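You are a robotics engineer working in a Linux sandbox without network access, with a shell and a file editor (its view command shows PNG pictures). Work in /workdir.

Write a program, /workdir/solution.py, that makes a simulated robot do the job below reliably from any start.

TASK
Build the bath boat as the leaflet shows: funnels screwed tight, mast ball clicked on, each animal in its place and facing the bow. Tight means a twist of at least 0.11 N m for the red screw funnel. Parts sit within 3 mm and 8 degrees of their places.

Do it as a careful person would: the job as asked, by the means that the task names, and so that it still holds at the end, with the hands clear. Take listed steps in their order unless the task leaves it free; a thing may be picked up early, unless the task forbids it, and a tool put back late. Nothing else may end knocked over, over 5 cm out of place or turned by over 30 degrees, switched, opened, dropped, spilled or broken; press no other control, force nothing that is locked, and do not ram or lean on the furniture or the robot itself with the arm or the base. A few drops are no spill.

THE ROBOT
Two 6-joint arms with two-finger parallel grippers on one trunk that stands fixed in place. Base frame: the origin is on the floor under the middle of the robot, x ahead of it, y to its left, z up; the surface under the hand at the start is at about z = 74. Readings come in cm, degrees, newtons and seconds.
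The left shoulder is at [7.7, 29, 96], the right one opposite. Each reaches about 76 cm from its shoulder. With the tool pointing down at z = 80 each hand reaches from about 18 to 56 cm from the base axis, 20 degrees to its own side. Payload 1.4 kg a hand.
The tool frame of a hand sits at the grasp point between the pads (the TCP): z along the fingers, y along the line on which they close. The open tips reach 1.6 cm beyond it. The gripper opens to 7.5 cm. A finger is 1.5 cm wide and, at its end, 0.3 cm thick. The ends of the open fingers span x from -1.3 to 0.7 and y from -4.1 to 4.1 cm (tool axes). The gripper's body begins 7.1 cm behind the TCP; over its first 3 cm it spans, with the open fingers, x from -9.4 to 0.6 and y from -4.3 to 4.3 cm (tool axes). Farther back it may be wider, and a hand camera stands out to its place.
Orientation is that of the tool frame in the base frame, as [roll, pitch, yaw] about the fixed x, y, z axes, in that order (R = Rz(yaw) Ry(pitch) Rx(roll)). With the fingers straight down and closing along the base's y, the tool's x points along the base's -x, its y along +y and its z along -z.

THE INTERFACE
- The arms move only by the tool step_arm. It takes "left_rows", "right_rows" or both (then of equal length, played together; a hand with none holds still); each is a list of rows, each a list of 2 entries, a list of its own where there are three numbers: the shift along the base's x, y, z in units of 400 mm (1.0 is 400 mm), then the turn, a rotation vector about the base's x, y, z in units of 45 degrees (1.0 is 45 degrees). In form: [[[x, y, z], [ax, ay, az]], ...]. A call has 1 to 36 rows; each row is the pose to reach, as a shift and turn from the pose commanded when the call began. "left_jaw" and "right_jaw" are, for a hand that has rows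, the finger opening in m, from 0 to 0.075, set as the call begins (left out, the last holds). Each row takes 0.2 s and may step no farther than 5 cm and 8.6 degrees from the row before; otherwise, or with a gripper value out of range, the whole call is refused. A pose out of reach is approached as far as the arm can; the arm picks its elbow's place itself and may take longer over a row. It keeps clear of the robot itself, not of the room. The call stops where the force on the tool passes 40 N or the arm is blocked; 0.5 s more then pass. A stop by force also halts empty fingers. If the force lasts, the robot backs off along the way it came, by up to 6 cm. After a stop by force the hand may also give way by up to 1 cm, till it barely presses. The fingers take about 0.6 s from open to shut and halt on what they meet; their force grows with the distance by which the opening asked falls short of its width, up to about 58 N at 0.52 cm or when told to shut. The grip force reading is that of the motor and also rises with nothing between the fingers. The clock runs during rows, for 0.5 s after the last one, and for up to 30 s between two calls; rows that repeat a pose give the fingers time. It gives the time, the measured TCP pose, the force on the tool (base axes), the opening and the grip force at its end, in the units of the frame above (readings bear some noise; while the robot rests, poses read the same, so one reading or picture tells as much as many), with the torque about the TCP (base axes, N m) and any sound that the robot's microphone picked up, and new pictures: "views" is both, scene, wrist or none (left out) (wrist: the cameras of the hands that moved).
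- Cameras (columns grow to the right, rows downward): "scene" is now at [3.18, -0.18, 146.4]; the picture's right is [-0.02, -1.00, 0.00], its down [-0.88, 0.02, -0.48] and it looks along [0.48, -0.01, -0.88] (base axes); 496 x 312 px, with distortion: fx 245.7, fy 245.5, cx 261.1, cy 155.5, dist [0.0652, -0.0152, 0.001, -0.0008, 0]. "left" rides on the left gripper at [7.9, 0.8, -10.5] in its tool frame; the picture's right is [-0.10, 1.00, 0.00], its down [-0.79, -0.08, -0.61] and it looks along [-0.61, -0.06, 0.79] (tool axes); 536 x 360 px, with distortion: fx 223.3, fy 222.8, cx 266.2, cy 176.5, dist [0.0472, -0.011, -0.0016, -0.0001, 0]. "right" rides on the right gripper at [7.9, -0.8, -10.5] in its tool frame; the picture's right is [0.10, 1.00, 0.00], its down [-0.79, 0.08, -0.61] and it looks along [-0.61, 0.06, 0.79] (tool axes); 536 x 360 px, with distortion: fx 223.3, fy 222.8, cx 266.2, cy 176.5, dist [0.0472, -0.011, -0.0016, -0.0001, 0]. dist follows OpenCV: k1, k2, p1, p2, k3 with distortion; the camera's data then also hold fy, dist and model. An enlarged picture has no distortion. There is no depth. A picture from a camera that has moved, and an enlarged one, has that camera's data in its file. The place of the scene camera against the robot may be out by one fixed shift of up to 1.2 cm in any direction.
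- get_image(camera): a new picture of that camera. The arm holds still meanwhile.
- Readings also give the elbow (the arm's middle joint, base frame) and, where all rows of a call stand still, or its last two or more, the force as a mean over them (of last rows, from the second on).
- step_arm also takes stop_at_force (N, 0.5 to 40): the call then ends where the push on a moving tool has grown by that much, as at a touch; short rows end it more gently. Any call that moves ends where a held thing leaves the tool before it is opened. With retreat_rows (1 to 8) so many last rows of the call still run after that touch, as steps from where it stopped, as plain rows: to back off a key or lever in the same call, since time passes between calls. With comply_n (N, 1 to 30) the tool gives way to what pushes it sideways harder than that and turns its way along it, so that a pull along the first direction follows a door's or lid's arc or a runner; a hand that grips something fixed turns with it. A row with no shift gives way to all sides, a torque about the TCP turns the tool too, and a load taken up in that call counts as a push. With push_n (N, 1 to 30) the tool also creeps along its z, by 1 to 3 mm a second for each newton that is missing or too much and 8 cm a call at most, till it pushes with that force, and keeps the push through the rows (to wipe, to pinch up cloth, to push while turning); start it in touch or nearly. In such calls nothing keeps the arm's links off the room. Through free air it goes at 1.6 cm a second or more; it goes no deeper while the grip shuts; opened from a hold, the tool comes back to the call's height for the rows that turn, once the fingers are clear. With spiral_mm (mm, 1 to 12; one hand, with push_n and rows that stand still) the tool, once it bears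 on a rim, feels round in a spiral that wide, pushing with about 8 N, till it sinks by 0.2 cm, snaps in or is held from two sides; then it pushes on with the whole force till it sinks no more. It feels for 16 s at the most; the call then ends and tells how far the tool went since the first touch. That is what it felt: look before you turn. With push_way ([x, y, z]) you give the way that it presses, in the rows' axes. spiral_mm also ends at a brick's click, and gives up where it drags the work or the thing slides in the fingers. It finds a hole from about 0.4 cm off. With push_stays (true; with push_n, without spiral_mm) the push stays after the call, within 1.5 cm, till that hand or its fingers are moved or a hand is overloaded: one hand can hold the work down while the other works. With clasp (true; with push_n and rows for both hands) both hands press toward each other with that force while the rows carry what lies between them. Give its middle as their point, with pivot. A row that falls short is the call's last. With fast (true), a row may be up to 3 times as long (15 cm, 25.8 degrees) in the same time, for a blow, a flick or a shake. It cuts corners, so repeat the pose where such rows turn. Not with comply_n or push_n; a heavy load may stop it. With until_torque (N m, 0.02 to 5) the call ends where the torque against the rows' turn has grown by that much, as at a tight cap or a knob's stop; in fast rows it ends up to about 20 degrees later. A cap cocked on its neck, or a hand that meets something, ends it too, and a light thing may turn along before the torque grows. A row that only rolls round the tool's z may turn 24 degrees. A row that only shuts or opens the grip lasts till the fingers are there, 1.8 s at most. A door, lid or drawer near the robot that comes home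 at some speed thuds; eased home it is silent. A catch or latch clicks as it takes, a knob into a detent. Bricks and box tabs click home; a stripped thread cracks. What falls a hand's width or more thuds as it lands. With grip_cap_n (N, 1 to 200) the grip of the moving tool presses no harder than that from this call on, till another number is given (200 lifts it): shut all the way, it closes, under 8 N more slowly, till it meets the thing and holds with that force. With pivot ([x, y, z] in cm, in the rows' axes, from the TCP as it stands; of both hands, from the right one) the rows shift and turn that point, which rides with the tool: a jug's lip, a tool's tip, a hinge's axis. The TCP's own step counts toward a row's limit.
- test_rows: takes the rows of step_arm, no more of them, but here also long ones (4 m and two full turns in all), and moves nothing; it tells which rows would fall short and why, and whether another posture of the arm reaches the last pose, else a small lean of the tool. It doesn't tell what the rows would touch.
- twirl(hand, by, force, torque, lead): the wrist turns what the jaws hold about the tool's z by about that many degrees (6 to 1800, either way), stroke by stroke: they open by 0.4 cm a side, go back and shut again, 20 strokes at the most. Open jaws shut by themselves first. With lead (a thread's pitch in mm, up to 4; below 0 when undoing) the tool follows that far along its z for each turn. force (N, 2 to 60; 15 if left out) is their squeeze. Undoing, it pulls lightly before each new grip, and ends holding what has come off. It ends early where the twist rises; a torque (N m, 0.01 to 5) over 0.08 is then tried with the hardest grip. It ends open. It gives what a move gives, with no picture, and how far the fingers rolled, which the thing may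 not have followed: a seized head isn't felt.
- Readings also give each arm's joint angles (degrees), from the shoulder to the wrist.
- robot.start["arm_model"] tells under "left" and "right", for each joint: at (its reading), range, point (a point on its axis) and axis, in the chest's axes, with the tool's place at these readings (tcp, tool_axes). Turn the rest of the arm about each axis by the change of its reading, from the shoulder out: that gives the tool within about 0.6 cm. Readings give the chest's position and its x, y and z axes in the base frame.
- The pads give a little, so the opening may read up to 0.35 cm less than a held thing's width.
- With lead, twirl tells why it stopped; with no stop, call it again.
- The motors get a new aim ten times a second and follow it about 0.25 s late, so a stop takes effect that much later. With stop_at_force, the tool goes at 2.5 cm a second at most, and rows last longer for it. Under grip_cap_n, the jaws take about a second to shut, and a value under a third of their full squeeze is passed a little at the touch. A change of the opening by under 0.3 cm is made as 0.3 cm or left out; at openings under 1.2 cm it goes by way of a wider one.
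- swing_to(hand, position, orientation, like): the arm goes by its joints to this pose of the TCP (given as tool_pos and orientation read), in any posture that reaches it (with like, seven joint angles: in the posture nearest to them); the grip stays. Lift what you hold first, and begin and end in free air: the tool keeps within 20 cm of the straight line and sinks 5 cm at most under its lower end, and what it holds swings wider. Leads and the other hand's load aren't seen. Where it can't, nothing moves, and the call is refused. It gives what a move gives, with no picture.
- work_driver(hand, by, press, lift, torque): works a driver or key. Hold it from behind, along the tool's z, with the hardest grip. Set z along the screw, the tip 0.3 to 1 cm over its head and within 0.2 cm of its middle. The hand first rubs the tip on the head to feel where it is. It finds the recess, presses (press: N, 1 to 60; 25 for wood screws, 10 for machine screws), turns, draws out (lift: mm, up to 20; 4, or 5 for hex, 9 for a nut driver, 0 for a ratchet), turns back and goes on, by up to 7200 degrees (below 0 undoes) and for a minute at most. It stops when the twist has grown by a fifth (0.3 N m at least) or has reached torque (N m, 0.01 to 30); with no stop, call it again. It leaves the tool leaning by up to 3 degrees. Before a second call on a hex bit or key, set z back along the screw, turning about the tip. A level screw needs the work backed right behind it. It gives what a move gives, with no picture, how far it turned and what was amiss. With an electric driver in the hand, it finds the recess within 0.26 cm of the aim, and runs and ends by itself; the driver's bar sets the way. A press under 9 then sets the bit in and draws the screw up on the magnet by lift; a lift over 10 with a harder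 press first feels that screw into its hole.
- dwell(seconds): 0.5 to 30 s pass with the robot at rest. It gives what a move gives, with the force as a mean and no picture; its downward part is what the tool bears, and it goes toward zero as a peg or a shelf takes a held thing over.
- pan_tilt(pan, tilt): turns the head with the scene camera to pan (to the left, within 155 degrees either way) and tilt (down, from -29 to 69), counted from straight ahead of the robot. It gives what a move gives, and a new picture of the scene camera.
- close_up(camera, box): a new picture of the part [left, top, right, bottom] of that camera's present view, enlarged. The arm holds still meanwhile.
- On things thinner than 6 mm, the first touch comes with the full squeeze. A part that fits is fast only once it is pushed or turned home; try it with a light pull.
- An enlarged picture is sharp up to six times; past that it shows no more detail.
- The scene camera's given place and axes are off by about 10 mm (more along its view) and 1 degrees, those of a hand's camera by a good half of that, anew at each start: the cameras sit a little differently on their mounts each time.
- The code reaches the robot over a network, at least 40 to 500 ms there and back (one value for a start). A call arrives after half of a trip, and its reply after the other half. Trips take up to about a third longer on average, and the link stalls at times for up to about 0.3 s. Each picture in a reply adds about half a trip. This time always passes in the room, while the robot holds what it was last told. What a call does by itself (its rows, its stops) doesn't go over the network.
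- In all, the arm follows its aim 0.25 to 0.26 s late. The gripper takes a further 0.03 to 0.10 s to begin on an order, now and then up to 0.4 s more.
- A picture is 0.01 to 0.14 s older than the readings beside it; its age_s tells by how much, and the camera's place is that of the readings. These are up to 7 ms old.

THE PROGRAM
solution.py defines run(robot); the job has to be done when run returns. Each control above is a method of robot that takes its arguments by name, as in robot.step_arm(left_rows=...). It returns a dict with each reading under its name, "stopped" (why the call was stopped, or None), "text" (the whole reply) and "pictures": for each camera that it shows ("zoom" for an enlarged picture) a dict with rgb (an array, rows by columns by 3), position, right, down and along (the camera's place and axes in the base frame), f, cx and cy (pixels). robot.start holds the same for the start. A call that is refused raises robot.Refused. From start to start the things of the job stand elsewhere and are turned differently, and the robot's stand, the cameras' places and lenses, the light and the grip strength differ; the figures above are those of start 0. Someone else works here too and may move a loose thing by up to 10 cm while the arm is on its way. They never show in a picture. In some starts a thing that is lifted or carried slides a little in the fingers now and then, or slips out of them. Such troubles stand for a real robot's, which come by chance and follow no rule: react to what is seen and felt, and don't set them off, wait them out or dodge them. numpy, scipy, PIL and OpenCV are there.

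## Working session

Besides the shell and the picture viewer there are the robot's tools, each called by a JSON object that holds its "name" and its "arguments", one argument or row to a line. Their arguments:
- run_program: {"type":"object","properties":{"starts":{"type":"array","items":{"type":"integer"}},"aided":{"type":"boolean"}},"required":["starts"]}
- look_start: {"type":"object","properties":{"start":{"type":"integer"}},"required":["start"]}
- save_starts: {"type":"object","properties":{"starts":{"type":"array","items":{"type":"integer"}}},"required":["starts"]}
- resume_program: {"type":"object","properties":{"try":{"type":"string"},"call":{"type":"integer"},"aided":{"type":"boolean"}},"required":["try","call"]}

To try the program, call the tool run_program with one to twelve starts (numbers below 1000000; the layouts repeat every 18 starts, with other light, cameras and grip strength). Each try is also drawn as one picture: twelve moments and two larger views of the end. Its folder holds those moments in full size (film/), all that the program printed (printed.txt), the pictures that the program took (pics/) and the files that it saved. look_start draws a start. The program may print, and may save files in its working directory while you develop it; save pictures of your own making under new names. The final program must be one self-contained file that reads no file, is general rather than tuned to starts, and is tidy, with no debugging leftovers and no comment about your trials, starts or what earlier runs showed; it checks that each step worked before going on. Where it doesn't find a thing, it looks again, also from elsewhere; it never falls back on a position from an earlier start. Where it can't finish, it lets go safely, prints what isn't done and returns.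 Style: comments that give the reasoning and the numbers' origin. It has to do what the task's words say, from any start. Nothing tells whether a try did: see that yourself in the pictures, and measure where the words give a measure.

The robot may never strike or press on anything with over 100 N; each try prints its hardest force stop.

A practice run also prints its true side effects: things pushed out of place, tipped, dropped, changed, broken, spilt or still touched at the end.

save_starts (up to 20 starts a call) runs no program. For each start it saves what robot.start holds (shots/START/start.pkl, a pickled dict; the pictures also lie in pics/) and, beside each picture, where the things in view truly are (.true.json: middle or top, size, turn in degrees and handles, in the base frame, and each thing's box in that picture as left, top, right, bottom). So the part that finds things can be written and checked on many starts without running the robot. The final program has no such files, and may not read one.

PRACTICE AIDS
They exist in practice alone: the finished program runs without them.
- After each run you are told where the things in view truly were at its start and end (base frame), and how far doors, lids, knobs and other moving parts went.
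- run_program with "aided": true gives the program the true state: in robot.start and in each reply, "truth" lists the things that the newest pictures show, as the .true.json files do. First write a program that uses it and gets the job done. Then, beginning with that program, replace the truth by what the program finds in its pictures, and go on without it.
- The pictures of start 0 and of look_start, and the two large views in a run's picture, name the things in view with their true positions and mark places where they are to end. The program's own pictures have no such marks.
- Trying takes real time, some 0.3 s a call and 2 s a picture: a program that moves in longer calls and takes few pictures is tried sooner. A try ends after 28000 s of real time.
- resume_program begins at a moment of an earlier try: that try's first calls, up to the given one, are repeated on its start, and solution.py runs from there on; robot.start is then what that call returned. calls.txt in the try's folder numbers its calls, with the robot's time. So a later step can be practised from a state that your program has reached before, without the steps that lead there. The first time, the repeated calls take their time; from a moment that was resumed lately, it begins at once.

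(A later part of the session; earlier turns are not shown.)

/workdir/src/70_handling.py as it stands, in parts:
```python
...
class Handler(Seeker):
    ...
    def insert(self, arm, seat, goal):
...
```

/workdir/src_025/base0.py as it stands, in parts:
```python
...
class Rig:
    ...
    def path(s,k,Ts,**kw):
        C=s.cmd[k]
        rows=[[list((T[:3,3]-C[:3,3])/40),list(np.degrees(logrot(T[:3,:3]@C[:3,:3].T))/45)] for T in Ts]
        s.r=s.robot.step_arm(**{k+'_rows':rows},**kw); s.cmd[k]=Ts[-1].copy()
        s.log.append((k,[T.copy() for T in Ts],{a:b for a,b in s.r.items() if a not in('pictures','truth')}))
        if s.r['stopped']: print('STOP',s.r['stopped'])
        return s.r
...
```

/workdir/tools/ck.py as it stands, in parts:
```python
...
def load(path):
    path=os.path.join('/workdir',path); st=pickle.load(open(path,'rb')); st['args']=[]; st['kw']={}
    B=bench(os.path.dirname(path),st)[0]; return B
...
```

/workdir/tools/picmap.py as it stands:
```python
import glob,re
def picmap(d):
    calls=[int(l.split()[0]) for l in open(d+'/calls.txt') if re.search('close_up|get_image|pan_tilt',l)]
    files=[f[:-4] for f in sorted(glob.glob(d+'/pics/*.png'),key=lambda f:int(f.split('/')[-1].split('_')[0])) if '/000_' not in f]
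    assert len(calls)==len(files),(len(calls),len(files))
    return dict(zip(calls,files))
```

View /workdir/pics/a.png

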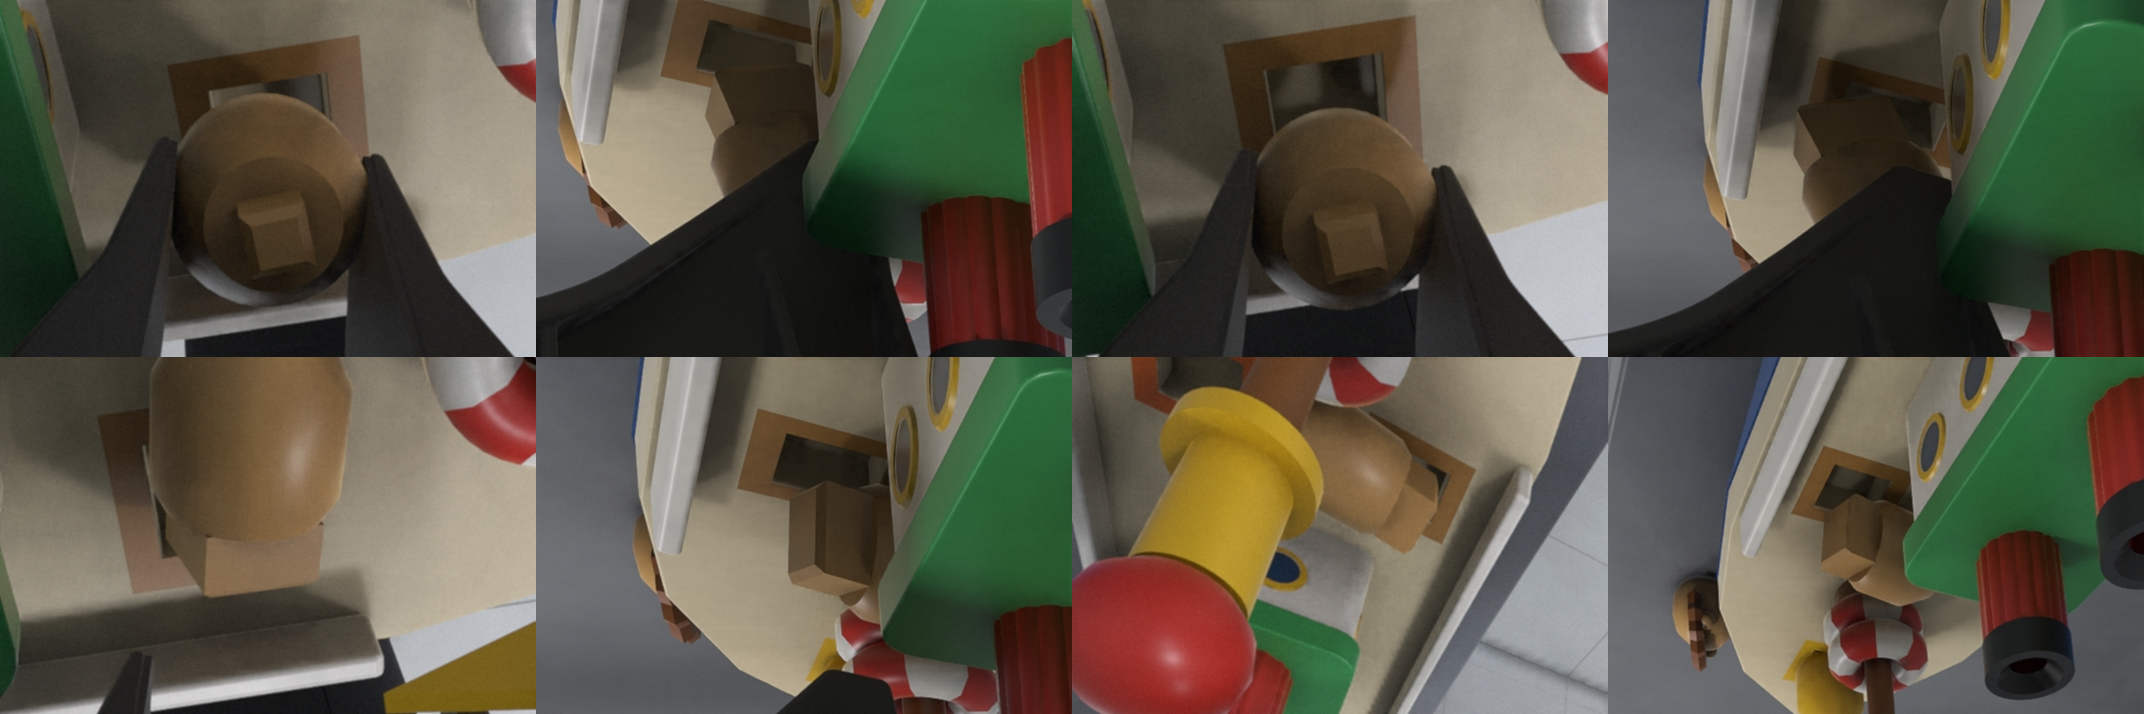

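```bash
cd /workdir && python - <<'E'
import sys,cv2,numpy as np; sys.path.insert(0,'tools')
from picmap import picmap
m=picmap('runs/044_start248')
rows=[]
for off in (1,3):
    ims=[]
    for c in (1099,1104,1109,1114,1119,1124,1129,1134):
        im=cv2.imread(m[c+off]+'.png'); im=cv2.resize(im,(536,360)); cv2.putText(im,str(c),(5,25),0,0.8,(255,255,255),2); ims.append(im)
    rows+= [np.hstack(ims[:4]),np.hstack(ims[4:])]
cv2.imwrite('pics/a.png',np.vstack([rows[0],rows[2],rows[1],rows[3]]))
E
sed -n 140,277p src/65_watch.py
```

```text
            result = *fit.support(part), part.local, doubt
            trace('attempt', part, result[0], difference(part.local, start), fit)
            fit.undo()
            return result

        best = attempt(start, arm.load_doubt + grip_doubt(part, 0.03, 0.7), (0.3, 0.12, 0.05))
        if best[1] < 25:   # hidden from this side, so nothing can be told
            return best[-1]
        if best[0] < max(0.9 * arm.load_support, 0.65):
            wide, record = grip_doubt(part, (0.4, 0.15, 0.4), (4, 12, 8)), best[0]
            guesses = [(0, 0, 0), (0.5, 0, 0)]
            guesses += [(0.2, swing, 0) for swing in (14, -14, 30, -30)] * (part.name != 'ball')
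            guesses += [(0, 0, 22), (0, 0, -22)] * (part.kind.symmetry != ROUND)
            for number, (slide, swing, spin) in enumerate(guesses):
                if number > 3 and best[0] > 0.6:
                    break
                guess = pose((0, 0, 1 + slide), about('y', swing)) @ pose((0, 0, -1)) @ start @ upright(0, 0, 0, spin)
                result = attempt(guess, wide, (0.7, 0.3, 0.12, 0.05))
                # A wrong pose may fit up to 0.15 better by chance; a true slip gains far more.
                score = result[0] - 0.05 - min(length(difference(result[2], start)[3:]), 0.13)
                if score > record and result[1] > best[1] / 2:
                    best, record = result, score
        arm.load_support, _, part.local, doubt = best
        trace('load', part, arm.load_support, difference(part.local, start))
        if arm.load_support < 0.3:
            part.local, part.known = start, False
            raise Trouble(f"the {part.name} isn't in the fingers")
        return doubt

    def check_load(self, arm):
        self.see_load(arm, self.look(arm, arm.held.points()), 1.5)

    def boat_doubts(self, things):
        """Takes these parts of the boat to be in their seats, and gives their doubts: the
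        boat may have been nudged, and each part on it has a little play."""
        for part in things:
            part.local = levelled(part.local) if part is self.hull else part.home
        return {part: on_table(0.4, 2) if part is self.hull else spread((0.04, 0.04, 0.02), (0.5, 0.5, 1.5))
                for part in things}

    def see_boat(self, arm, pictures, support):
        """Fits the hands and the boat to each other. A held part ties the two hands together.
        Gives the boat's parts that were used, and what doubt is left of all."""
        things = list(dict.fromkeys(support.lineage() + [self.deck] * self.deck.done))
        doubts = {**self.hand_doubts(arm, 2), **self.boat_doubts(things)}
        held, results = [part for part in self.parts if part.parent is arm.hand], []
        # A wide search may take a long edge for its neighbour, and a part that has slid misleads.
        for seen, reach in [(things + held, 0.8), (things, 0.3)] + [(things, 0.8)] * len(held):
            fit = Fit(doubts, [(pictures, seen, self.scenery())], (reach, 0.3), 160)
            shares, counts = np.transpose([fit.support(thing) for thing in things])
            results.append((shares @ counts / max(counts.sum(), 1), max(shares[counts > 40], default=1),
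                            [frame.local for frame in doubts]))
            fit.undo()
            if results[-1][0] > 0.6:
                break
        trace('see boat', [result[0] for result in results])
        _, clearest, places = max(results, key=lambda result: result[0])
        for frame, local in zip(doubts, places):
            frame.local = local
        for looker in self.lookers(arm):
            looker.keep_drift()
        if clearest < 0.35:
            self.boat_moved = True
            raise Trouble("the boat isn't where it was")
        return things, {frame: doubt / 4 for frame, doubt in doubts.items()}

    def measure(self, arm, seat):
        """The held part against its seat."""
        part = arm.held
        near = np.linalg.norm(part.kind.points - seat.point, axis=1) < 6
        pictures = self.look(arm, np.vstack([part.points()[near], apply(raised(seat.T, seat.entry), [seat.point])]))
        things, doubts = self.see_boat(arm, pictures, seat.support)
        grip, doubt = part.local, self.see_load(arm, pictures, 0.5)
        if length(difference(part.local, grip)[:3]) > 0.25:   # it has slipped, which has misled the first fit
            self.see_boat(arm, pictures, seat.support)
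        fit = self.fit({part: doubt, **doubts}, pictures, [part] + things, (0.15, 0.06))
        arm.load_doubt = fit.doubt(part)
        trace('measure', part, *misfit(part, seat), ['%.2f' % fit.support(thing)[0] for thing in [part] + things],
              'drift', *[looker.drift[:3] for looker in self.lookers(arm)], fit)
        return misfit(part, seat)

    def locate(self, arm, part, doubt, guesses=None):
        """A part on the boat, and the boat itself. Gives the share of its edges that were found."""
        pictures = self.look(arm, part.points())
        things, doubts = self.see_boat(arm, pictures, part.parent)
        best = (-1, None)
        for part.local in guesses or [part.local]:
            fit = self.fit({**doubts, part: doubt}, pictures, things + [part], (0.5, 0.2, 0.08))
            # Nothing sinks below its seat, so a fit that does has taken one edge for another.
            sunk = part.local[2, 3] < part.home[2, 3] - 0.2
            best = max(best, (fit.support(part)[0] * (0.7 if sunk else 1), part.local), key=lambda entry: entry[0])
            trace('locate', part, part.local, fit.support(part)[0], 'hull', fit.support(self.hull)[0], self.hull.T, fit)
            if best[0] > 0.7:
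                break
        support, part.local = best
        return support

    def funnel_height(self, arm, seat, guess, drifts):
        """How far the held funnel has still to go down its thread, and how well it was seen. The
        roof leads the fit, since the deck's many long edges are easily confused from here. Each
        look starts from the same drifts of the hands, or the errors of a dozen would add up."""
        part, grip = arm.held, arm.held.local
        roof = next(other for other in self.parts if other.name == 'roof')
        for looker, drift in drifts.items():
            looker.drift = drift
            looker.update_frames()
        part.parent, part.local = seat.support, raised(seat.local, guess)
        pictures, things = self.look(arm, part.points()), [self.hull, self.deck, roof]
        doubts = {**self.hand_doubts(arm, 2), **self.boat_doubts(things),
                  part: spread((0.03, 0.03, 0.06), (0.5, 0.5, 0.01))}
        try:
            self.fit(doubts, pictures, [roof, part], (0.8, 0.3))
            doubts = {frame: doubt / 4 for frame, doubt in doubts.items()}
            fit = self.fit(doubts, pictures, things + [part], (0.2, 0.08))
            trace('thread', misfit(part, seat)[0], ['%.2f' % fit.support(thing)[0] for thing in [part] + things], self.hull.T,
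                  *[looker.drift[:3] for looker in drifts], fit)
            return misfit(part, seat)[0][2], fit.support(part)[0]
        finally:
            part.parent, part.local = arm.hand, grip

    def confirm(self, arm, part, seat):
        """After letting go: is the part where it should be?"""
        if seat.support is None:
            part.local = shifted(settled(seat.T), (part.T - seat.T)[:3, 3] * (1, 1, 0))
            doubts = {part: on_table(0.5, 5), **self.hand_doubts(arm)}
            support = self.fit(doubts, self.look(arm, part.points()), [part], (0.5, 0.2, 0.08)).support(part)[0]
        elif part.name == 'wheel':   # it may have spun on its axle, which doesn't matter
            doubt = about_point(spread(0.2, (3, 8, 3)), -seat.point)
            support = self.locate(arm, part, doubt, spun(part.home, (0, 15, 30, -15)))
            part.local = pose(apply(part.local, seat.point) - seat.point, about('z', yaw_of(part.local)))
        else:
            support = self.locate(arm, part, spread(0.2, 3), [part.local, part.home, raised(part.home, seat.entry)])
        trace('confirm', part, *misfit(part, seat), support)
        if support < (0.4 if seat.support else 0.25):   # on the table it is measured anew anyway
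            part.doubt()
            raise Trouble(f"the {part.name} isn't where it was put")
        if seat.support is not None and not seated(part, seat):
            raise Trouble(f"the {part.name} isn't seated")
```

View /workdir/pics/a.png

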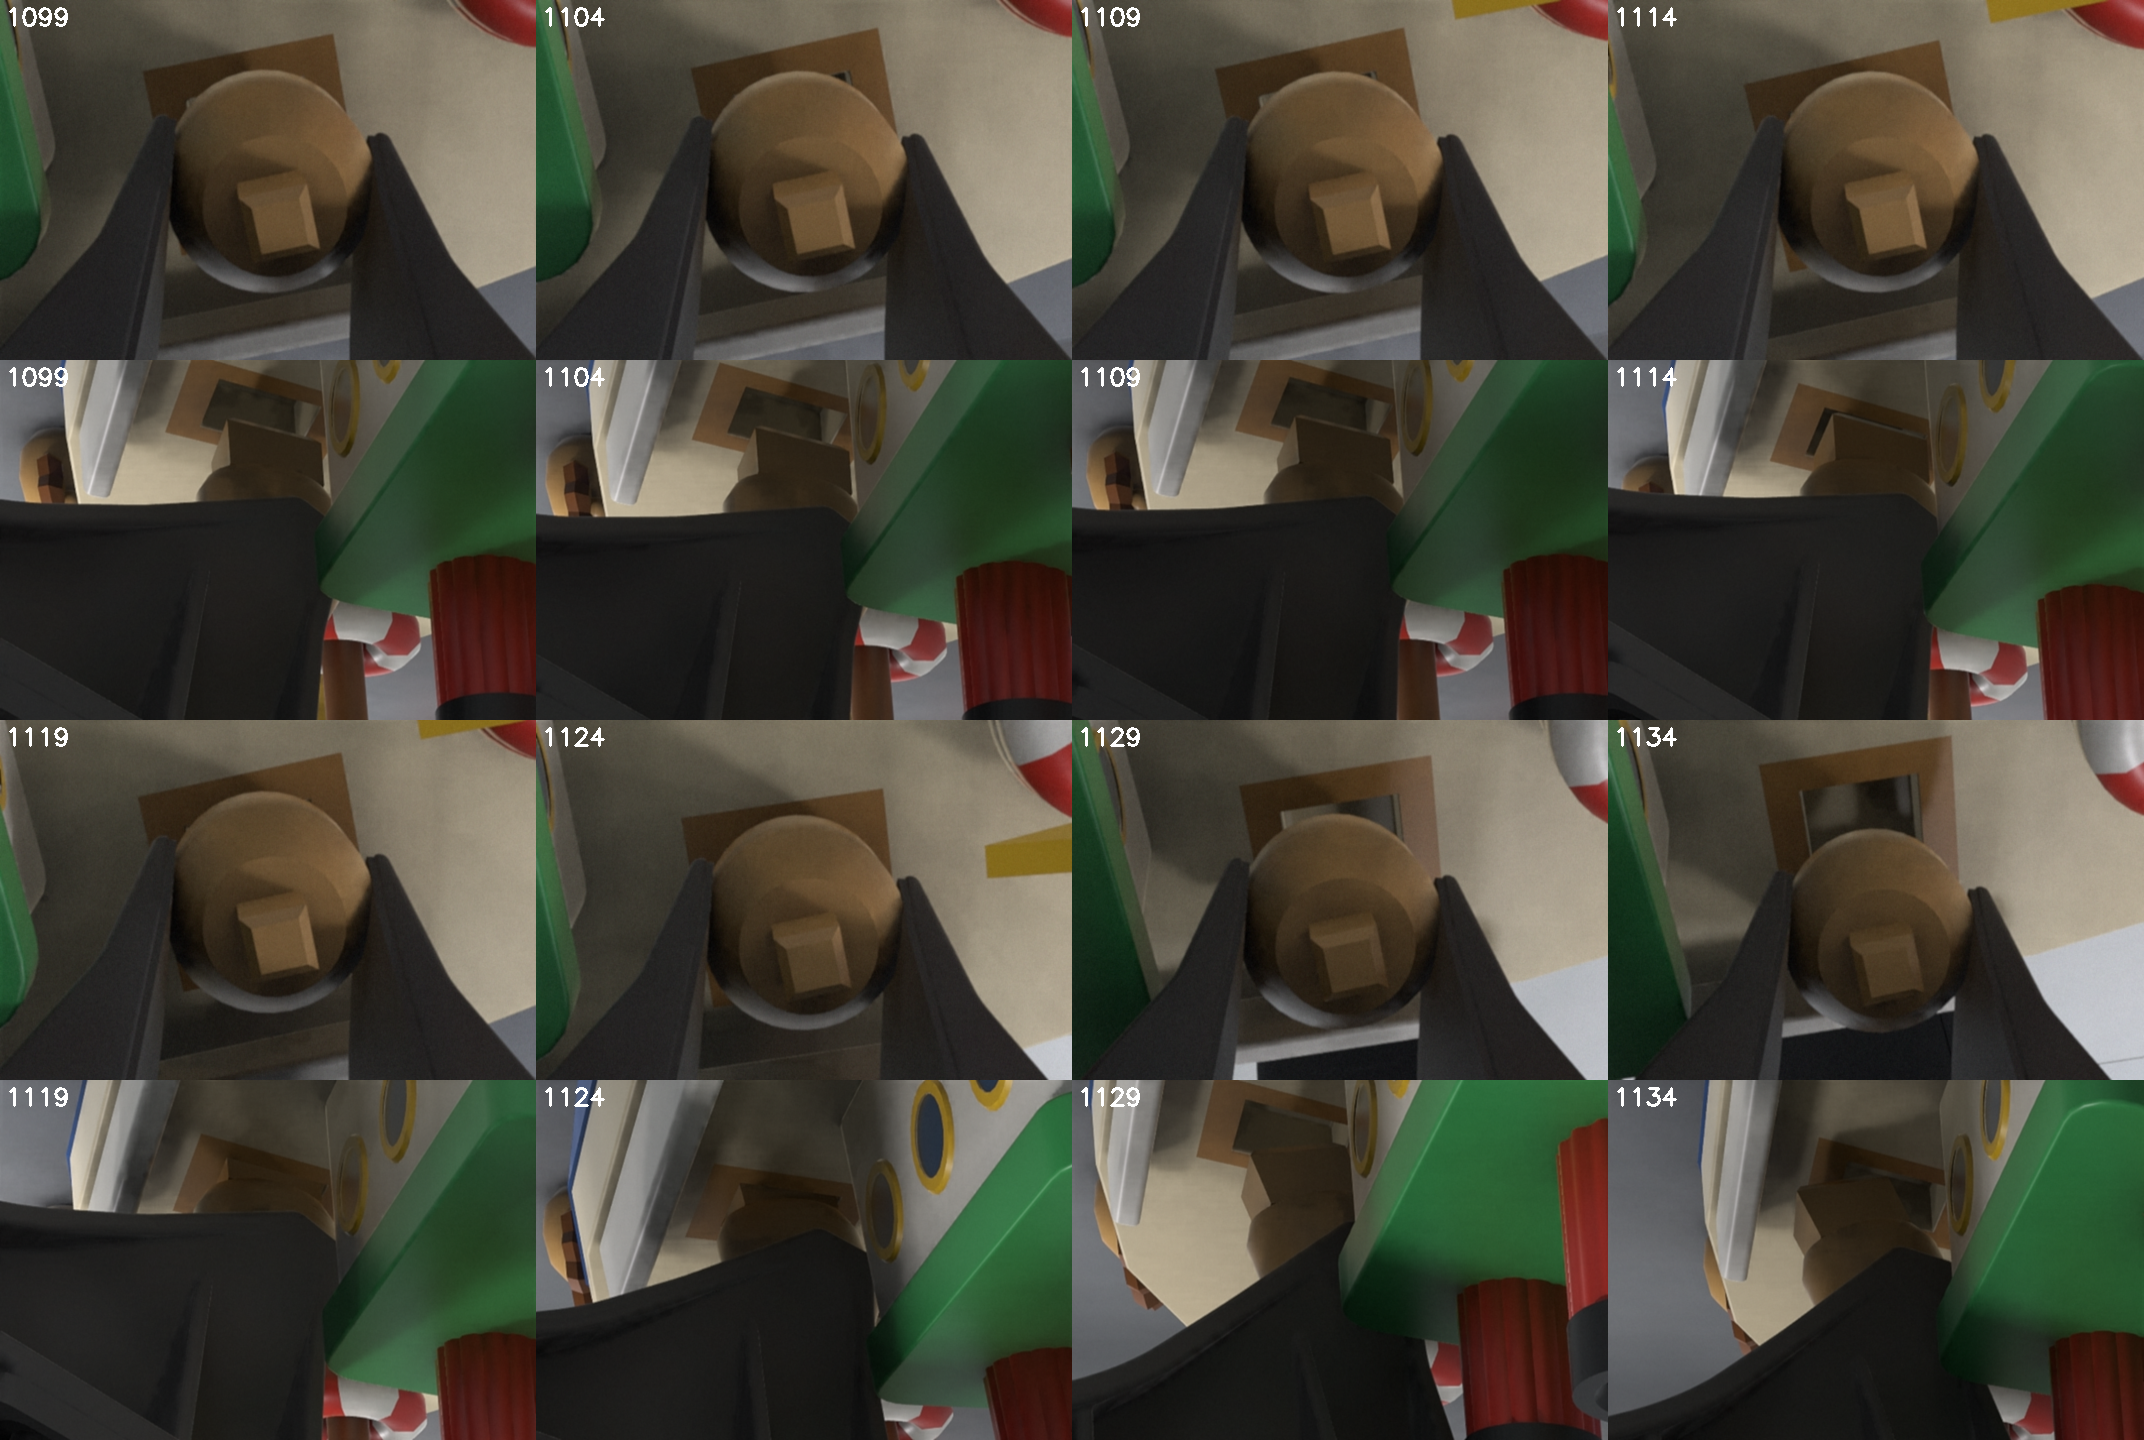

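```bash
cd /workdir && cat runs/044_start248/pics/1183_*.json 2>/dev/null | head -c 700; python - <<'E'
import sys,json,numpy as np; sys.path.insert(0,'tools')
from picmap import picmap
from scipy.spatial.transform import Rotation as Ro
m=picmap('runs/044_start248')
R0=None
for c in (1091,1099,1104,1109,1114,1119,1124,1129,1134,1141):
    for off in (0,2):
        if c+off not in m or 'zoom' in m[c+off]: continue
        j=json.load(open(m[c+off]+'.json')); R=np.array([j['right'],j['down'],j['along']]).T
        if off==0:
            if c==1099: R0=R
            print(c,m[c].split('/')[-1],np.round(j['position'],2),None if R0 is None else np.degrees(Ro.from_matrix(R@R0.T).as_rotvec()).round(1))
        else: print('     obs',np.round(j['position'],2))
E
cat src/45_arm.py | sed -n 1,224p
```

```text
{"position": [38.07, 1.31, 96.16], "right": [-0.2634, -0.9641, -0.0332], "down": [-0.9308, 0.2449, 0.2713], "along": [-0.2535, 0.1024, -0.9619], "f": 223.3, "cx": 266.2, "cy": 176.5, "fy": 222.8, "dist": [0.0472, -0.011, -0.0016, -0.0001, 0], "model": "radial", "age_s": 0.03}1091 1159_right [ 44.04 -15.7   92.95] None
1099 1168_right [37.97  1.56 96.99] [-0. -0.  0.]
     obs [29.52 28.72 96.54]
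1104 1173_right [38.02  1.51 97.08] [ 0.7  0.4 -1.1]
     obs [29.47 28.72 96.54]
1109 1178_right [38.26  1.4  96.91] [ 0.5  1.3 -1.1]
     obs [29.46 28.71 96.52]
1114 1183_right [38.07  1.31 96.16] [ 0.4  0.4 -1.6]
     obs [29.45 28.7  96.5 ]
1119 1188_right [38.11  1.49 95.62] [ 0.3  1.  -1.1]
     obs [29.44 28.69 96.5 ]
1124 1193_right [40.9   1.67 95.59] [ 1.2 11.7  3. ]
     obs [29.46 28.68 96.47]
1129 1198_right [42.37  1.72 95.14] [ 2.3 19.7  4.5]
     obs [29.46 28.68 96.47]
1134 1203_right [42.44  2.17 94.08] [ 0.  24.   5.5]
     obs [29.45 28.67 96.46]
1141 1210_right [41.99  2.21 97.23] [-0.6 24.3  5.7]
     obs [29.45 28.66 96.45]
# --------------------------------------------------------------------------
# One arm: where its hand truly is, and how to move it against its friction
# --------------------------------------------------------------------------

class Trouble(Exception):
    """A move didn't go as planned; the step it belongs to looks again and starts over."""


class Failure(Exception):
    """A step can't be done, and trying again won't help."""


class Stopped(Trouble):
    """The robot ended a call early."""


SETBACKS = (Trouble, ValueError)   # a fit that is left without data raises ValueError


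class Arm:
    # A sliding joint trails its command by this much (measured in slow back-and-forth moves).
    BAND = np.radians([0.3, 0.58, 0.4, 0.48, 0.53, 0.45])
    # Ways to back up with shoulder, elbow and wrist so that each turns far enough to slide.
    BACKINGS = np.radians(list(itertools.product(np.arange(-3, -0.9, 0.1), np.arange(-3, -0.5, 0.15),
                                                 np.arange(0.8, 5, 0.15))))
    # Sag and friction make a stroke miss by no more than this (cm, rad); beyond it the hand has met something.
    MOST_BIAS = np.array([0.4, 0.4, 0.7, 0.02, 0.02, 0.02])
    # The joints' stiffness in N m per rad, from how far they give under a push.
    STIFFNESS = np.array([80.0, 80, 80, 10, 10, 10])
    USUAL_GRAVITY = np.array([0, 8, 5.5, 0.2, 0, 0])
    # What calibration finds: six joint offsets, the sag of shoulder and elbow per N m, and the
    # shift (cm) and tilt of the arm's foot. Their usual values, and how far they may be off.
    USUAL_ERRORS = np.radians([0] * 6 + [0.05, 0.05] + [0] * 5)
    ERROR_SPREAD = np.concatenate([np.radians([0.5, 0.5, 0.5, 3, 3, 3, 0.03, 0.04]), (1.2, 0.5, 0.4), (0.01, 0.01)])

    def __init__(self, robot, side):
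        start = robot.start
        self.robot, self.side, self.sign = robot, side, 1 if side == 'left' else -1
        self.linkage = Linkage(start['arm_model'][side], np.array(start['chest position']))
        self.errors = self.USUAL_ERRORS.copy()
        self.drift = np.zeros(6)      # what the last look added to the hand's pose, good nearby
        self.drift_at = np.zeros(3)
        self.bias = np.zeros(6)       # added to commands: shift in base axes, turn in tool axes
        self.free_bias = np.zeros(6)  # the same without a load
        self.hand = Frame(np.eye(4), shape=hand_shape())
        self.fingers = [Frame(np.eye(4), self.hand, shape=finger_shape(s)) for s in (1, -1)]
        self.forearm = Frame(np.eye(4), shape=Shape().prism(circle(4.5, n=8), -3, 28, 'any'))
        self.trail = collections.deque(maxlen=80)   # the latest commands
        self.cornered = False         # the robot has held the arm back from itself
        self.shunned = []             # postures in which the present step has gone wrong
        self.fumbles = 0              # how often the held part has failed to find its place
        self.held = self.load_doubt = self.load_support = self.load_width = self.taken_at = None
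        self.take_readings(start)
        self.aim, self.target = self.linkage.forward(self.q), self.q.copy()
        self.nominal_mount = inverse(self.aim) @ camera_pose(start['pictures'][side])
        self.camera = Frame(self.nominal_mount, self.hand)

    # ---- the hand's true pose ----

    def error_terms(self, q):
        """How the offsets and the sag tell on the six joints."""
        load = self.linkage.gravity(q) - self.USUAL_GRAVITY
        return np.column_stack([np.eye(6), np.diag(load)[:, 1:3]])

    def footing(self):
        base = self.linkage.base
        return pose(base + self.errors[8:11], rotation((*self.errors[11:], 0))) @ pose(-base)

    def modelled(self, q):
        return self.footing() @ self.linkage.forward(q + self.error_terms(q) @ self.errors[:8])

    def jacobian(self, q, point=None):
        """The linkage's, for the true arm and a true point."""
        return self.linkage.jacobian(q + self.errors[:6], point if point is None else point - self.errors[8:11])

    def error_jacobian(self, q, point):
        """How each calibrated error moves a point that rides with the hand."""
        tilts = np.vstack([np.cross(np.eye(3)[:2], point - self.linkage.base).T, np.eye(3)[:, :2]])
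        return np.column_stack([self.jacobian(q, point) @ self.error_terms(q), np.eye(6)[:, :3], tilts])

    def posture(self, T):
        """Joint readings at which the hand truly is at T."""
        near = length(T[:3, 3] - self.drift_at) < 14
        q = self.linkage.backward(inverse(self.footing()) @ (nudged(T, -self.drift) if near else T))
        return q - self.error_terms(q) @ self.errors[:8]

    def postures(self, poses):
        """The same for many poses, without the small terms."""
        return self.linkage.backward(inverse(self.footing()) @ poses) - self.errors[:6]

    def take_readings(self, reply):
        roll, pitch, yaw = reply[self.side + '_orientation']
        self.q = self.linkage.backward(
            pose(reply[self.side + '_tool_pos'], about('z', yaw) @ about('y', pitch) @ about('x', roll)))
        self.opening = reply[self.side + '_grip_width']
        self.twist = reply[self.side + '_wrist_torque'][2]
        self.update_frames()

    def update_frames(self):
        T = self.modelled(self.q)
        if length(T[:3, 3] - self.drift_at) > 14:
            self.drift = np.zeros(6)
        self.hand.local = nudged(T, self.drift)
        for finger, side in zip(self.fingers, (1, -1)):
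            finger.local = pose((0, side * self.opening / 2, 0))
        elbow = self.linkage.joints(self.q)[1]
        self.forearm.local = pose(elbow, turns(2, self.q[0]) @ turns(1, self.q[1] + self.q[2]))

    def keep_drift(self):
        """Remember where a fit has put the hand."""
        drift = difference(self.hand.local, self.modelled(self.q))
        if length(drift - self.drift) > 1e-6:
            self.drift, self.drift_at = drift, self.hand.local[:3, 3].copy()

    # ---- motion ----

    def send(self, commands, **options):
        """Play joint commands, one a row."""
        poses = [self.aim]
        self.trail.extend(commands)
        for T in self.linkage.forward(np.array(commands)):
            q = self.linkage.backward(pose(T[:3, 3] + self.bias[:3], T[:3, :3] @ rotation(self.bias[3:])))
            T = self.linkage.forward(np.clip(q, Linkage.LOW - 0.05, Linkage.HIGH + 0.05))
            last, d = poses[-1], difference(T, poses[-1])
            n = int(max(length(d[:3]) / 4.8, math.degrees(length(d[3:])) / 8.3)) + 1   # a row's limits
            poses += [between(last, T, (k + 1) / n) for k in range(n)]
        poses = poses[1:]
        while poses:
            moves = [difference(T, self.aim) for T in poses[:36]]
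            moves = list(itertools.takewhile(lambda d: length(d[3:]) < 2.8, moves))
            rows = [[list(d[:3] / 40), list(np.degrees(d[3:]) / 45)] for d in moves]
            try:
                reply = self.robot.step_arm(**{self.side + '_rows': rows}, **options)
            except self.robot.Refused as refusal:
                self.settle()
                raise Trouble(f'a move was refused ({refusal})')
            self.aim, poses = poses[len(rows) - 1], poses[len(rows):]
            self.take_readings(reply)
            self.cornered = any('out of reach' in key for key in reply)
            if reply['stopped'] or self.cornered:
                self.aim = self.linkage.forward(self.q)   # after a stop, the robot's own aim is about there
                self.settle()
                raise Stopped(f"the {self.side} arm stopped short ({reply['stopped'] or 'out of reach'})")
        return reply

    def back_off(self):
        """3 cm back along the last rows. At the edge of what the robot allows, any other way may fall short too."""
        way = np.array(self.trail)
        gaps = np.linalg.norm(self.linkage.forward(way)[:, :3, 3] - self.aim[:3, 3], axis=1)
        clear = np.flatnonzero(gaps[:gaps.argmin()] > 3)
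        self.shunned.append(way[-1])
        if len(clear):
            self.follow([way[clear[-1]]] * 2)

    def bearing(self, force):
        """What the joints' commands need on top for the TCP to bear straight down with that
        force (N). Simply aiming below the work would also push it sideways."""
        return -force / 100 * self.jacobian(self.q)[2] / self.STIFFNESS

    def follow(self, postures, force=0.0, **options):
        """Go through postures, each joint led by its friction band while it has to move."""
        postures = np.array(postures)
        steps = np.diff(np.vstack([self.target, postures]), axis=0)
        moving = np.abs(steps).sum(0) > math.radians(0.2)
        reply = self.send(postures + np.sign(steps) * moving * self.BAND + self.bearing(force), **options)
        self.target = postures[-1]
        return reply

    def travel(self, corners, pace=3.0, **options):
        """Go by the joints through these postures, easing in and out, at pace cm a row at most."""
        corners = np.array([self.target] + list(corners))
        places = self.linkage.forward(corners)[:, :3, 3]
        spans = np.maximum(np.linalg.norm(np.diff(places, axis=0), axis=1) / pace,
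                           np.degrees(np.abs(np.diff(corners, axis=0))).max(1) / (2 * pace)) + 1e-6
        marks = np.concatenate([[0], np.cumsum(spans)])
        t = np.arange(1, int(marks[-1]) + 5)
        speed = np.minimum(1, np.minimum(t, t[::-1]) / 4)
        at = np.cumsum(speed) / speed.sum() * marks[-1]
        self.follow(np.column_stack([np.interp(at, marks, column) for column in corners.T]), **options)

    def slide(self, T, pace=0.6, **options):
        """A straight line to the true pose T, at pace cm a row."""
        A, B = self.linkage.forward(self.target), self.linkage.forward(self.posture(T))
        d = difference(B, A)
        n = int(max(length(d[:3]), math.degrees(length(d[3:])) / 4) / pace) + 2
        self.follow([self.linkage.backward(between(A, B, (k + 1) / n)) for k in range(n)], **options)

    def stroke(self, T, rise=1.2, free=True, tip=None):
        """Arrive exactly. From rest the joints break loose by half a degree at a time, but a
        short brisk stroke in which every joint slides ends within about 0.4 mm each time. So
        the hand backs up by rise and comes down again, while azimuth and wrist move against
        each other so that the tip keeps to its line. In free air the miss is learnt."""
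        q = self.posture(T)
        J = turns(2, -q[0]) @ self.jacobian(q, tip)[:3]   # outward, sideways and upward
        out, _, up = J[:, 1:4] @ self.BACKINGS.T
        back = np.radians([0.45, 0, 0, 0, 0, 1])
        back[1:4] = self.BACKINGS[np.argmin((out / 0.05) ** 2 + ((up - rise) / 0.15) ** 2
                                            + (self.BACKINGS.sum(1) / 0.03) ** 2)]
        back[4] = np.clip(-(J[1] @ back) / J[1, 4], -0.03, 0.03)
        lead = np.sign(back) * self.BAND
        top = q + back
        self.send([(self.target + top) / 2 + lead, top + lead, top + lead]
                  + [q + back * share - lead for share in (0.8, 0.6, 0.4, 0.2, 0)])
        self.target = q
        miss = difference(self.linkage.forward(q), self.linkage.forward(self.q))
        trace('stroke', self, miss, np.degrees(self.q - q).round(1), np.degrees(back).round(1))
        if free:
            gain = np.where(np.abs(miss) > [0.15] * 3 + [0.01] * 3, 0.9, 0.5)
            miss *= gain
            self.bias = np.clip(self.bias + np.concatenate([miss[:3], miss[3:] @ self.hand.T[:3, :3]]),
                                -self.MOST_BIAS, self.MOST_BIAS)

    def bear(self, forces):
        """Bears down where the hand stands, with one force a row."""
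        return self.send([self.target + self.bearing(force) for force in forces])

    def settle(self):
        """Take the place where the arm stands as its target, so that it no longer presses."""
        self.target = self.q.copy()

    def set_jaws(self, opening, rows=4, **options):
        """Open or shut (cm) without moving; the joints' commands go to the middle of their bands."""
        options[self.side + '_jaw'] = float(np.clip(opening, 0, 7.5)) / 100
        return self.send([self.target] * rows, **options)
```

```bash
cd /workdir && sed -n 1,130p src/42_eyes.py; sed -n 175,368p src/40_vision.py
```

```text
class Eye:
    """One of the three cameras; frame is where it truly is."""

    def __init__(self, robot, name, frame, data):
        self.robot, self.name, self.frame = robot, name, frame
        self.balance = colour_balance(data['rgb'])
        self.lens = Picture(data, frame, self.balance)
        self.k1, self.k2 = data['dist'][:2] if data.get('dist') is not None else (0, 0)

    def whole(self):
        return Picture(self.robot.get_image(camera=self.name)['pictures'][self.name], self.frame, self.balance)

    def zoom(self, points, margin=0.5):
        """An enlarged picture of the points and of margin (cm) around them."""
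        lens = self.lens
        X = apply(inverse(self.frame.T), points)
        ideal = np.clip(lens.pixels(X) - lens.centre, -1.5 * lens.f, 1.5 * lens.f)
        r2 = np.sum(ideal ** 2, 1, keepdims=True) / lens.f ** 2
        pixels = np.clip(lens.centre + ideal * (1 + self.k1 * r2 + self.k2 * r2 ** 2), 0, lens.size)
        pad = margin * lens.f / max(np.median(X[:, 2]), 5)
        low, high = pixels.min(0) - pad, pixels.max(0) + pad
        size = lens.size * np.clip(((high - low) / lens.size).max(), 1 / 6, 1)   # sharp up to six times
        corner = np.clip((low + high - size) / 2, 0, lens.size - size)
        box = [round(float(v), 1) for v in (*corner, *(corner + size))]
        return Picture(self.robot.close_up(camera=self.name, box=box)['pictures']['zoom'], self.frame, self.balance)


class Part(Frame):
    """A part of the boat. known: its place has been seen. done: it sits on the boat."""

    def __init__(self, name, kind):
        super().__init__(np.eye(4), shape=kind.shape)
        self.name, self.kind, self.known, self.done = name, kind, False, False
        self.support = self.home = None   # what it goes on, and its seat there
        self.slack = False   # a funnel that is on its thread, but not yet tight
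        self.share = 0.0   # how well the head last saw its colours where it stands

    def attach(self, parent):
        self.local, self.parent = self.T if parent is None else inverse(parent.T) @ self.T, parent

    def points(self):
        return apply(self.T, self.kind.points)

    def doubt(self):
        """It is to be looked for anew, with less trust in what is seen here from afar."""
        self.attach(None)
        self.known = False
        self.kind.doubted.append(self.T[:2, 3].copy())


def on_table(shift, turn):
    """The doubt of something that stands flat on the table."""
    return spread((shift, shift, 0.01), (0.05, 0.05, turn))


def colour_share(picture, thing, others):
    """How much of what should be seen of the thing has its colours and stands out from the ground."""
    outline = picture.project(apply(thing.T, thing.shape.vertices))
    axes = np.linspace(np.maximum(outline.min(0) - 4, 0), np.minimum(outline.max(0) + 4, picture.size - 1), 28).T
    grid = np.stack(np.meshgrid(*axes), -1).reshape(-1, 2)
    index, depth, paint, owner = cast(picture, [thing] + [other for other in others if other is not thing], grid)
    paints = nearest_paint(len(grid), index, depth, np.where(owner == 0, paint, PAINT['any']))
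    ground = paints == PAINT['table']
    seen = ~ground & (paints != PAINT['any'])
    if seen.sum() < 8:
        return 0.0
    features = colour_features(picture.colours(grid[None])[0])
    match = paint_match(features[seen], paints[seen])
    if ground.sum() > 8:
        match *= np.clip(np.linalg.norm(features[seen] - np.median(features[ground], 0), axis=1) / 0.15, 0, 1)
    return float(match.mean())


def standing(T):
    return lean_of(T) < 20


def recognise(picture, part, others, radius, turn=180, camera_doubts=None, starts=None):
    """Seeks a loose part within radius (cm) and turn (degrees) of where it is thought to be, or
    of each of the starts. Leaves it at the best place and gives that place's merit, 0 to 1."""
    kind = part.kind
    step = 5 if kind.radius > 10 else 10 if kind.radius > 2.7 else 20
    best, results, tried = (0.0, {part: part.local}), [], []
    for part.local in starts or [part.local]:
        half = min(turn, kind.symmetry / 2 if standing(part.T) else 180)
        yaws = np.arange(-half, half + 1, step) if half > ROUND / 2 else [0]
        results += seek(picture, part, others, radius, yaws, max(0.12, kind.radius / 35))
    for score, T in sorted(results, key=lambda result: -result[0]):
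        if len(tried) == (8 if starts else 3) or tried and score < 0.75 * tried[0][0]:
            break
        if all(length(difference(T @ same, other)[3:]) > math.radians(2 * step)
               for _, other in tried for same in kind.turns):
            tried.append((score, T))
            part.local, reach = T, max(0.25, kind.radius / 18)
            doubt = on_table(1, 0.01 if kind.symmetry == ROUND else 10)
            if not standing(T):
                doubt = about_point(spread((1, 1, 0.1), (6, 6, 10)), -T[:3, :3] @ kind.middle)
            doubts = {part: doubt, **(camera_doubts or {})}
            fit = Fit(doubts, [([picture], [part], others)], (reach, reach / 2.5), 90)
            support, count = fit.support(part)
            merit = support * min(1, count / 30) * math.sqrt(colour_share(picture, part, others))
            merit *= 1 if standing(T) else 0.9   # some look the same either way up
            best = max(best, (merit, {frame: frame.local for frame in doubts}), key=lambda entry: entry[0])
            fit.undo()
    for frame, local in best[1].items():
        frame.local = local
    return best[0]


def square_up(picture, part, others):
    """From above, only the faint edges of its square peg tell how an animal's body is turned.
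    They stand out from the grain once the steps are summed along each edge."""
    start, shape, scores = part.local, part.shape, {}
    straight = shape.sharp & (np.linalg.norm(np.diff(shape.vertices[shape.edges], axis=1)[:, 0], axis=1) > 0.6)
    shifts = np.stack(np.meshgrid(*[np.arange(-4, 5)] * 2), -1).reshape(-1, 1, 2)
    for yaw in range(-45, 45, 3):
        part.local = start @ upright(0, 0, 0, yaw)
        outline = Outline(picture, part, [part] + [other for other in others if other is not part])
        members = outline.edge[:, None] == np.flatnonzero(straight)
        a, b = [np.log(picture.colours(outline.found + shifts + side * outline.normal).sum(-1) + 24)
                for side in (1.5, -1.5)]
        counts = members.sum(0)
        scores[yaw] = (np.tanh(np.abs((a - b) @ members) / (counts + 3) / 0.15) @ counts).max() / (counts.sum() + 40)
    part.local = start @ upright(0, 0, 0, max(scores, key=scores.get))


def visible(lens, camera, points, things):
    """Which of the points a camera would see from that pose."""
    picture, X = copy.copy(lens), apply(inverse(camera), points)
    picture.frame = Frame(camera)
        normal = np.column_stack([-way[:, 1], way[:, 0]]) * np.where(first, 1, -1)[:, None]
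        inside = shape.paints[edge, np.where(first, 0, 1)]
        outside = shape.paints[edge, np.where(first, 1, 0)]
        n = len(edge)
        hidden = np.zeros(n, bool)
        if n:
            probes = np.vstack([pixels + 0.3 * normal, pixels + 2.5 * normal, pixels - 2.5 * normal])
            i, z, paint, owner = cast(picture, scenery, probes)
            own = owner == scenery.index(thing)
            margin = np.where(own, 0.06, 0.1) + np.where(i < n, 1.5, 9) * z / picture.f
            hidden[i[(z < points[i % n, 2] - margin) & ((i < n) | ~own)] % n] = True
            beyond = (i >= n) & (i < 2 * n)
            outside = np.where(crease[edge], outside, nearest_paint(n, i[beyond] - n, z[beyond], paint[beyond]))
        keep = ~hidden & (inside != PAINT['any'])
        self.edge, self.share, self.normal = edge[keep], share[keep], normal[keep]
        self.inside, self.outside = inside[keep], outside[keep]
        self.points = apply(inverse(T), points[keep])
        self.faint, self.border = self.inside == self.outside, ~crease[self.edge]
        self.round = ~shape.sharp[self.edge]
        self.found, self.weight = pixels[keep], np.zeros(keep.sum())
        self.scale = picture.f / np.median(points[keep, 2]) if keep.any() else 1.0   # pixels a cm
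        self.reach = 3

    def search(self, distance):
        """Look that far (cm) along each normal for the step that best suits the paints on its two sides."""
        reach = self.reach = int(np.clip(distance * self.scale, 3, 36))
        pixels = self.picture.project(apply(self.thing.T, self.points))
        t = np.arange(-reach - 3, reach + 4, dtype=float)
        line = pixels[:, None] + t[None, :, None] * self.normal[:, None]
        beside = self.normal[:, None, ::-1] * (1, -1)
        rgb = sum(self.picture.colours(line + k * beside) for k in (-1, 0, 1)) / 3
        features = colour_features(rgb)
        step = features[:, 2:-4] - features[:, 4:-2]
        size = np.linalg.norm(step, axis=2)
        expected = (PAINT_FEATURES[self.inside] - PAINT_FEATURES[self.outside]) * (0.5, 1, 1)
        agreement = np.einsum('ntk,nk->nt', step, unit(expected))
        striped = (self.inside == PAINT['stripes']) | (self.outside == PAINT['stripes'])
        agreement[striped] = np.maximum(agreement[striped], 0.5 * size[striped])
        score = np.maximum(agreement, 0) + 0.15 * size
        # Between faces of one paint only the shading differs; grain alone makes steps of 0.02.
        score = np.where(self.faint[:, None], size ** 2 / (size ** 2 + 0.04 ** 2), score / (score + 0.1))
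        # Steel takes on the colours around it, and so does the rim of a glossy, round part.
        deeper = colour_features(self.picture.colours(line[:, 3:-3] - 0.25 * self.scale * self.normal[:, None]))
        mirror = np.where((self.inside == PAINT['steel'])[:, None], 0.7,
                          0.4 * self.round[:, None] * paint_match(deeper, self.inside[:, None]))
        score *= 0.08 + np.maximum(paint_match(features[:, :-6], self.inside[:, None]), mirror)
        score *= 0.35 + 0.65 * paint_match(features[:, 6:], self.outside[:, None])
        score *= np.exp(-0.5 * (t[3:-3] / (1.2 * reach)) ** 2)
        # The edge itself is at the nearest peak of the plain gradient: chroma would bias it.
        gradient = np.linalg.norm(rgb[:, 2:] - rgb[:, :-2], axis=2)
        rows = np.arange(len(pixels))
        best = score.argmax(1)
        quality = score[rows, best]
        k = best + 1 + np.stack([gradient[rows, best + j] for j in (1, 2, 3)]).argmax(0)
        a, b, c = gradient[rows, k - 1], gradient[rows, k], gradient[rows, k + 1]
        offset = t[k + 1] + np.clip(0.5 * (a - c) / np.minimum(a - 2 * b + c, -1e-6), -0.6, 0.6)
        self.found = pixels + offset[:, None] * self.normal
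        self.weight = np.clip((quality - 0.12) / 0.35, 0, 1) * ((b >= a) & (b >= c))
        self.weight *= np.where(self.faint, 0.5 if distance < 0.35 or reach <= 5 else 0.1, 1.0)

    def residuals(self):
        """Pixels from each point to its edge, the points, and how a shift of them tells on it."""
        world = apply(self.thing.T, self.points)
        C = self.picture.frame.T
        X = apply(inverse(C), world)
        r = np.sum((self.found - self.picture.pixels(X)) * self.normal, 1)
        slope = np.column_stack([self.normal, -np.sum(self.normal * X[:, :2], 1) / X[:, 2]])
        return r, world, slope * (self.picture.f / X[:, 2:]) @ C[:3, :3].T

    def tolerance(self):
        """Pixels by which a true edge may be off: noise, and 0.15 mm of error in the shape."""
        return math.hypot(0.45, 0.015 * self.scale)


class Fit:
    """Moves frames till the things' edges lie on those of the pictures."""

    def __init__(self, doubts, views, reaches, most=260):
        """doubts: the frames that may move, each with its covariance in its parent's axes.
        views: rows of (pictures, things, other things that may hide them).
        reaches: how far (cm) edges are looked for in each round."""
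        pairs = [(picture, thing, list(dict.fromkeys([*things, *others])))
                 for pictures, things, others in views for picture in pictures for thing in things]
        self.doubts, self.free = doubts, list(doubts)
        self.prior = [frame.local for frame in self.free]
        for reach in reaches:
            self.outlines = [Outline(*pair, most) for pair in pairs]
            self.outlines = [outline for outline in self.outlines if len(outline.points) > 3]
            pairs = [pair for pair in pairs if any(pair[:2] == (o.picture, o.thing) for o in self.outlines)]
            for repeat in range(2):
                for outline in self.outlines:
                    outline.search(reach)
                for share in (1.0, 0.5, 0.3)[repeat:]:
                    self._step(share)

    def undo(self):
        for frame, prior in zip(self.free, self.prior):
            frame.local = prior

    def equations(self, outline, width):
        r, world, slope = outline.residuals()
        sigma = outline.tolerance()
        weight = outline.weight / (1 + (r / max(width * 0.6, 1.3 * sigma)) ** 2) ** 2
        # Errors along an outline are shared, so it counts as 40 independent points at most.
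        weight *= min(1.0, 40 / len(r)) / sigma ** 2
        J = np.zeros((len(r), 6 * len(self.free)))
        of_thing, of_camera = outline.thing.lineage(), outline.picture.frame.lineage()
        for n, frame in enumerate(self.free):
            sign = (frame in of_thing) - (frame in of_camera)
            if sign:
                axes = np.eye(3) if frame.parent is None else frame.parent.T[:3, :3]
                J[:, 6 * n:6 * n + 3] = sign * slope @ axes
                J[:, 6 * n + 3:6 * n + 6] = sign * np.cross(world - frame.T[:3, 3], slope) @ axes
        return J, r, weight

    def prior_equations(self):
        H, g = np.zeros((6 * len(self.free),) * 2), np.zeros(6 * len(self.free))
        for n, (frame, prior) in enumerate(zip(self.free, self.prior)):
            block = slice(6 * n, 6 * n + 6)
            H[block, block] = np.linalg.inv(self.doubts[frame])
            g[block] = H[block, block] @ difference(prior, frame.local)
        return H, g

    def _step(self, share):
        H, g = self.prior_equations()
        for outline in self.outlines:
            J, r, weight = self.equations(outline, share * outline.reach)
            # Blur or the model may make a whole outline too wide: that much is not read as depth.
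            rim = weight * outline.border
            wider = J.T @ rim / (rim.sum() + (0.7 * outline.tolerance()) ** -2)
            H += J.T @ (J * weight[:, None]) - np.outer(wider, J.T @ rim)
            g += J.T @ (r * weight) - wider * (rim @ r)
        self.information = H
        for frame, d in zip(self.free, np.linalg.solve(H, g).reshape(-1, 6)):
            frame.local = nudged(frame.local, d)

    def doubt(self, frame):
        n = 6 * self.free.index(frame)
        return np.linalg.inv(self.information)[n:n + 6, n:n + 6]

    def support(self, thing):
        """The share of the thing's clear edges that were found in place, and their number."""
        good = count = 0.0
        for outline in self.outlines:
            if outline.thing is thing:
                worth = np.where(outline.faint, 0.15, 1.0)
                close = np.abs(outline.residuals()[0]) < 2.5 * outline.tolerance()
                good += np.sum(worth * (close & (outline.weight > 0.2)))
                count += worth.sum()
        return good / max(count, 8.0), count


def seek(picture, thing, others, radius, yaws=(0,), grain=0.12):
    """Coarse search: slides the thing's outline over the picture, within radius (cm) of where
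    it is thought to be and turned by each of the yaws. Gives (score, pose), the best first."""
    start = thing.local.copy()
    middle = thing.shape.vertices.mean(0)
    pivot = apply(start, (0, 0, middle[2]))
    distance = length(apply(thing.T, middle) - picture.frame.T[:3, 3])
    step = max(1.0, grain * picture.f / distance)
    small = cv2.resize(picture.rgb, None, fx=1 / step, fy=1 / step, interpolation=cv2.INTER_AREA)
    n = int(radius * picture.f / distance / step) + 1
    features = np.pad(colour_features(small), ((n + 3, n + 3), (n + 3, n + 3), (0, 0)), mode='edge')
    matches, results = {}, []
    scenery = [thing] + [other for other in others if other is not thing]
    penalty = 1 - 0.1 * np.add.outer(*[np.linspace(-1, 1, 2 * n + 1, dtype=np.float32) ** 2] * 2)
    for yaw in yaws:
        thing.local = upright(*pivot, yaw) @ pose(-pivot) @ start
        outline = Outline(picture, thing, scenery, 45)
        clear = np.flatnonzero(~outline.faint)
        if len(clear) < 8:
            continue
        total = np.zeros((2 * n + 1, 2 * n + 1), np.float32)
        for k in clear:
            inside, outside = outline.inside[k], outline.outside[k]
            if (inside, outside) not in matches:
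                way = unit((PAINT_FEATURES[inside] - PAINT_FEATURES[outside]) * (0.5, 1, 1))
                matches[inside, outside] = (paint_match(features, inside).astype(np.float32),
                                            (features @ way).astype(np.float32))
            match, contrast = matches[inside, outside]
            a, b = [np.s_[y:y + 2 * n + 1, x:x + 2 * n + 1] for x, y in
                    (np.rint((outline.found[k] + 0.5) / step + 2.5 + s * outline.normal[k]).astype(int)
                     for s in (-1.2, 1.2))]
            rise = np.maximum(contrast[a] - contrast[b], 0)
            total += match[a] * rise / (rise + 0.1)
        total *= penalty / len(clear)
        y, x = np.unravel_index(total.argmax(), total.shape)
        here = apply(thing.T, middle)
        there = picture.on_plane(picture.project(here) + step * np.array([x - n, y - n]), here[2])
        results.append((float(total[y, x]), shifted(thing.T, there - here)))
    thing.local = start
    return sorted(results, key=lambda result: -result[0])
```

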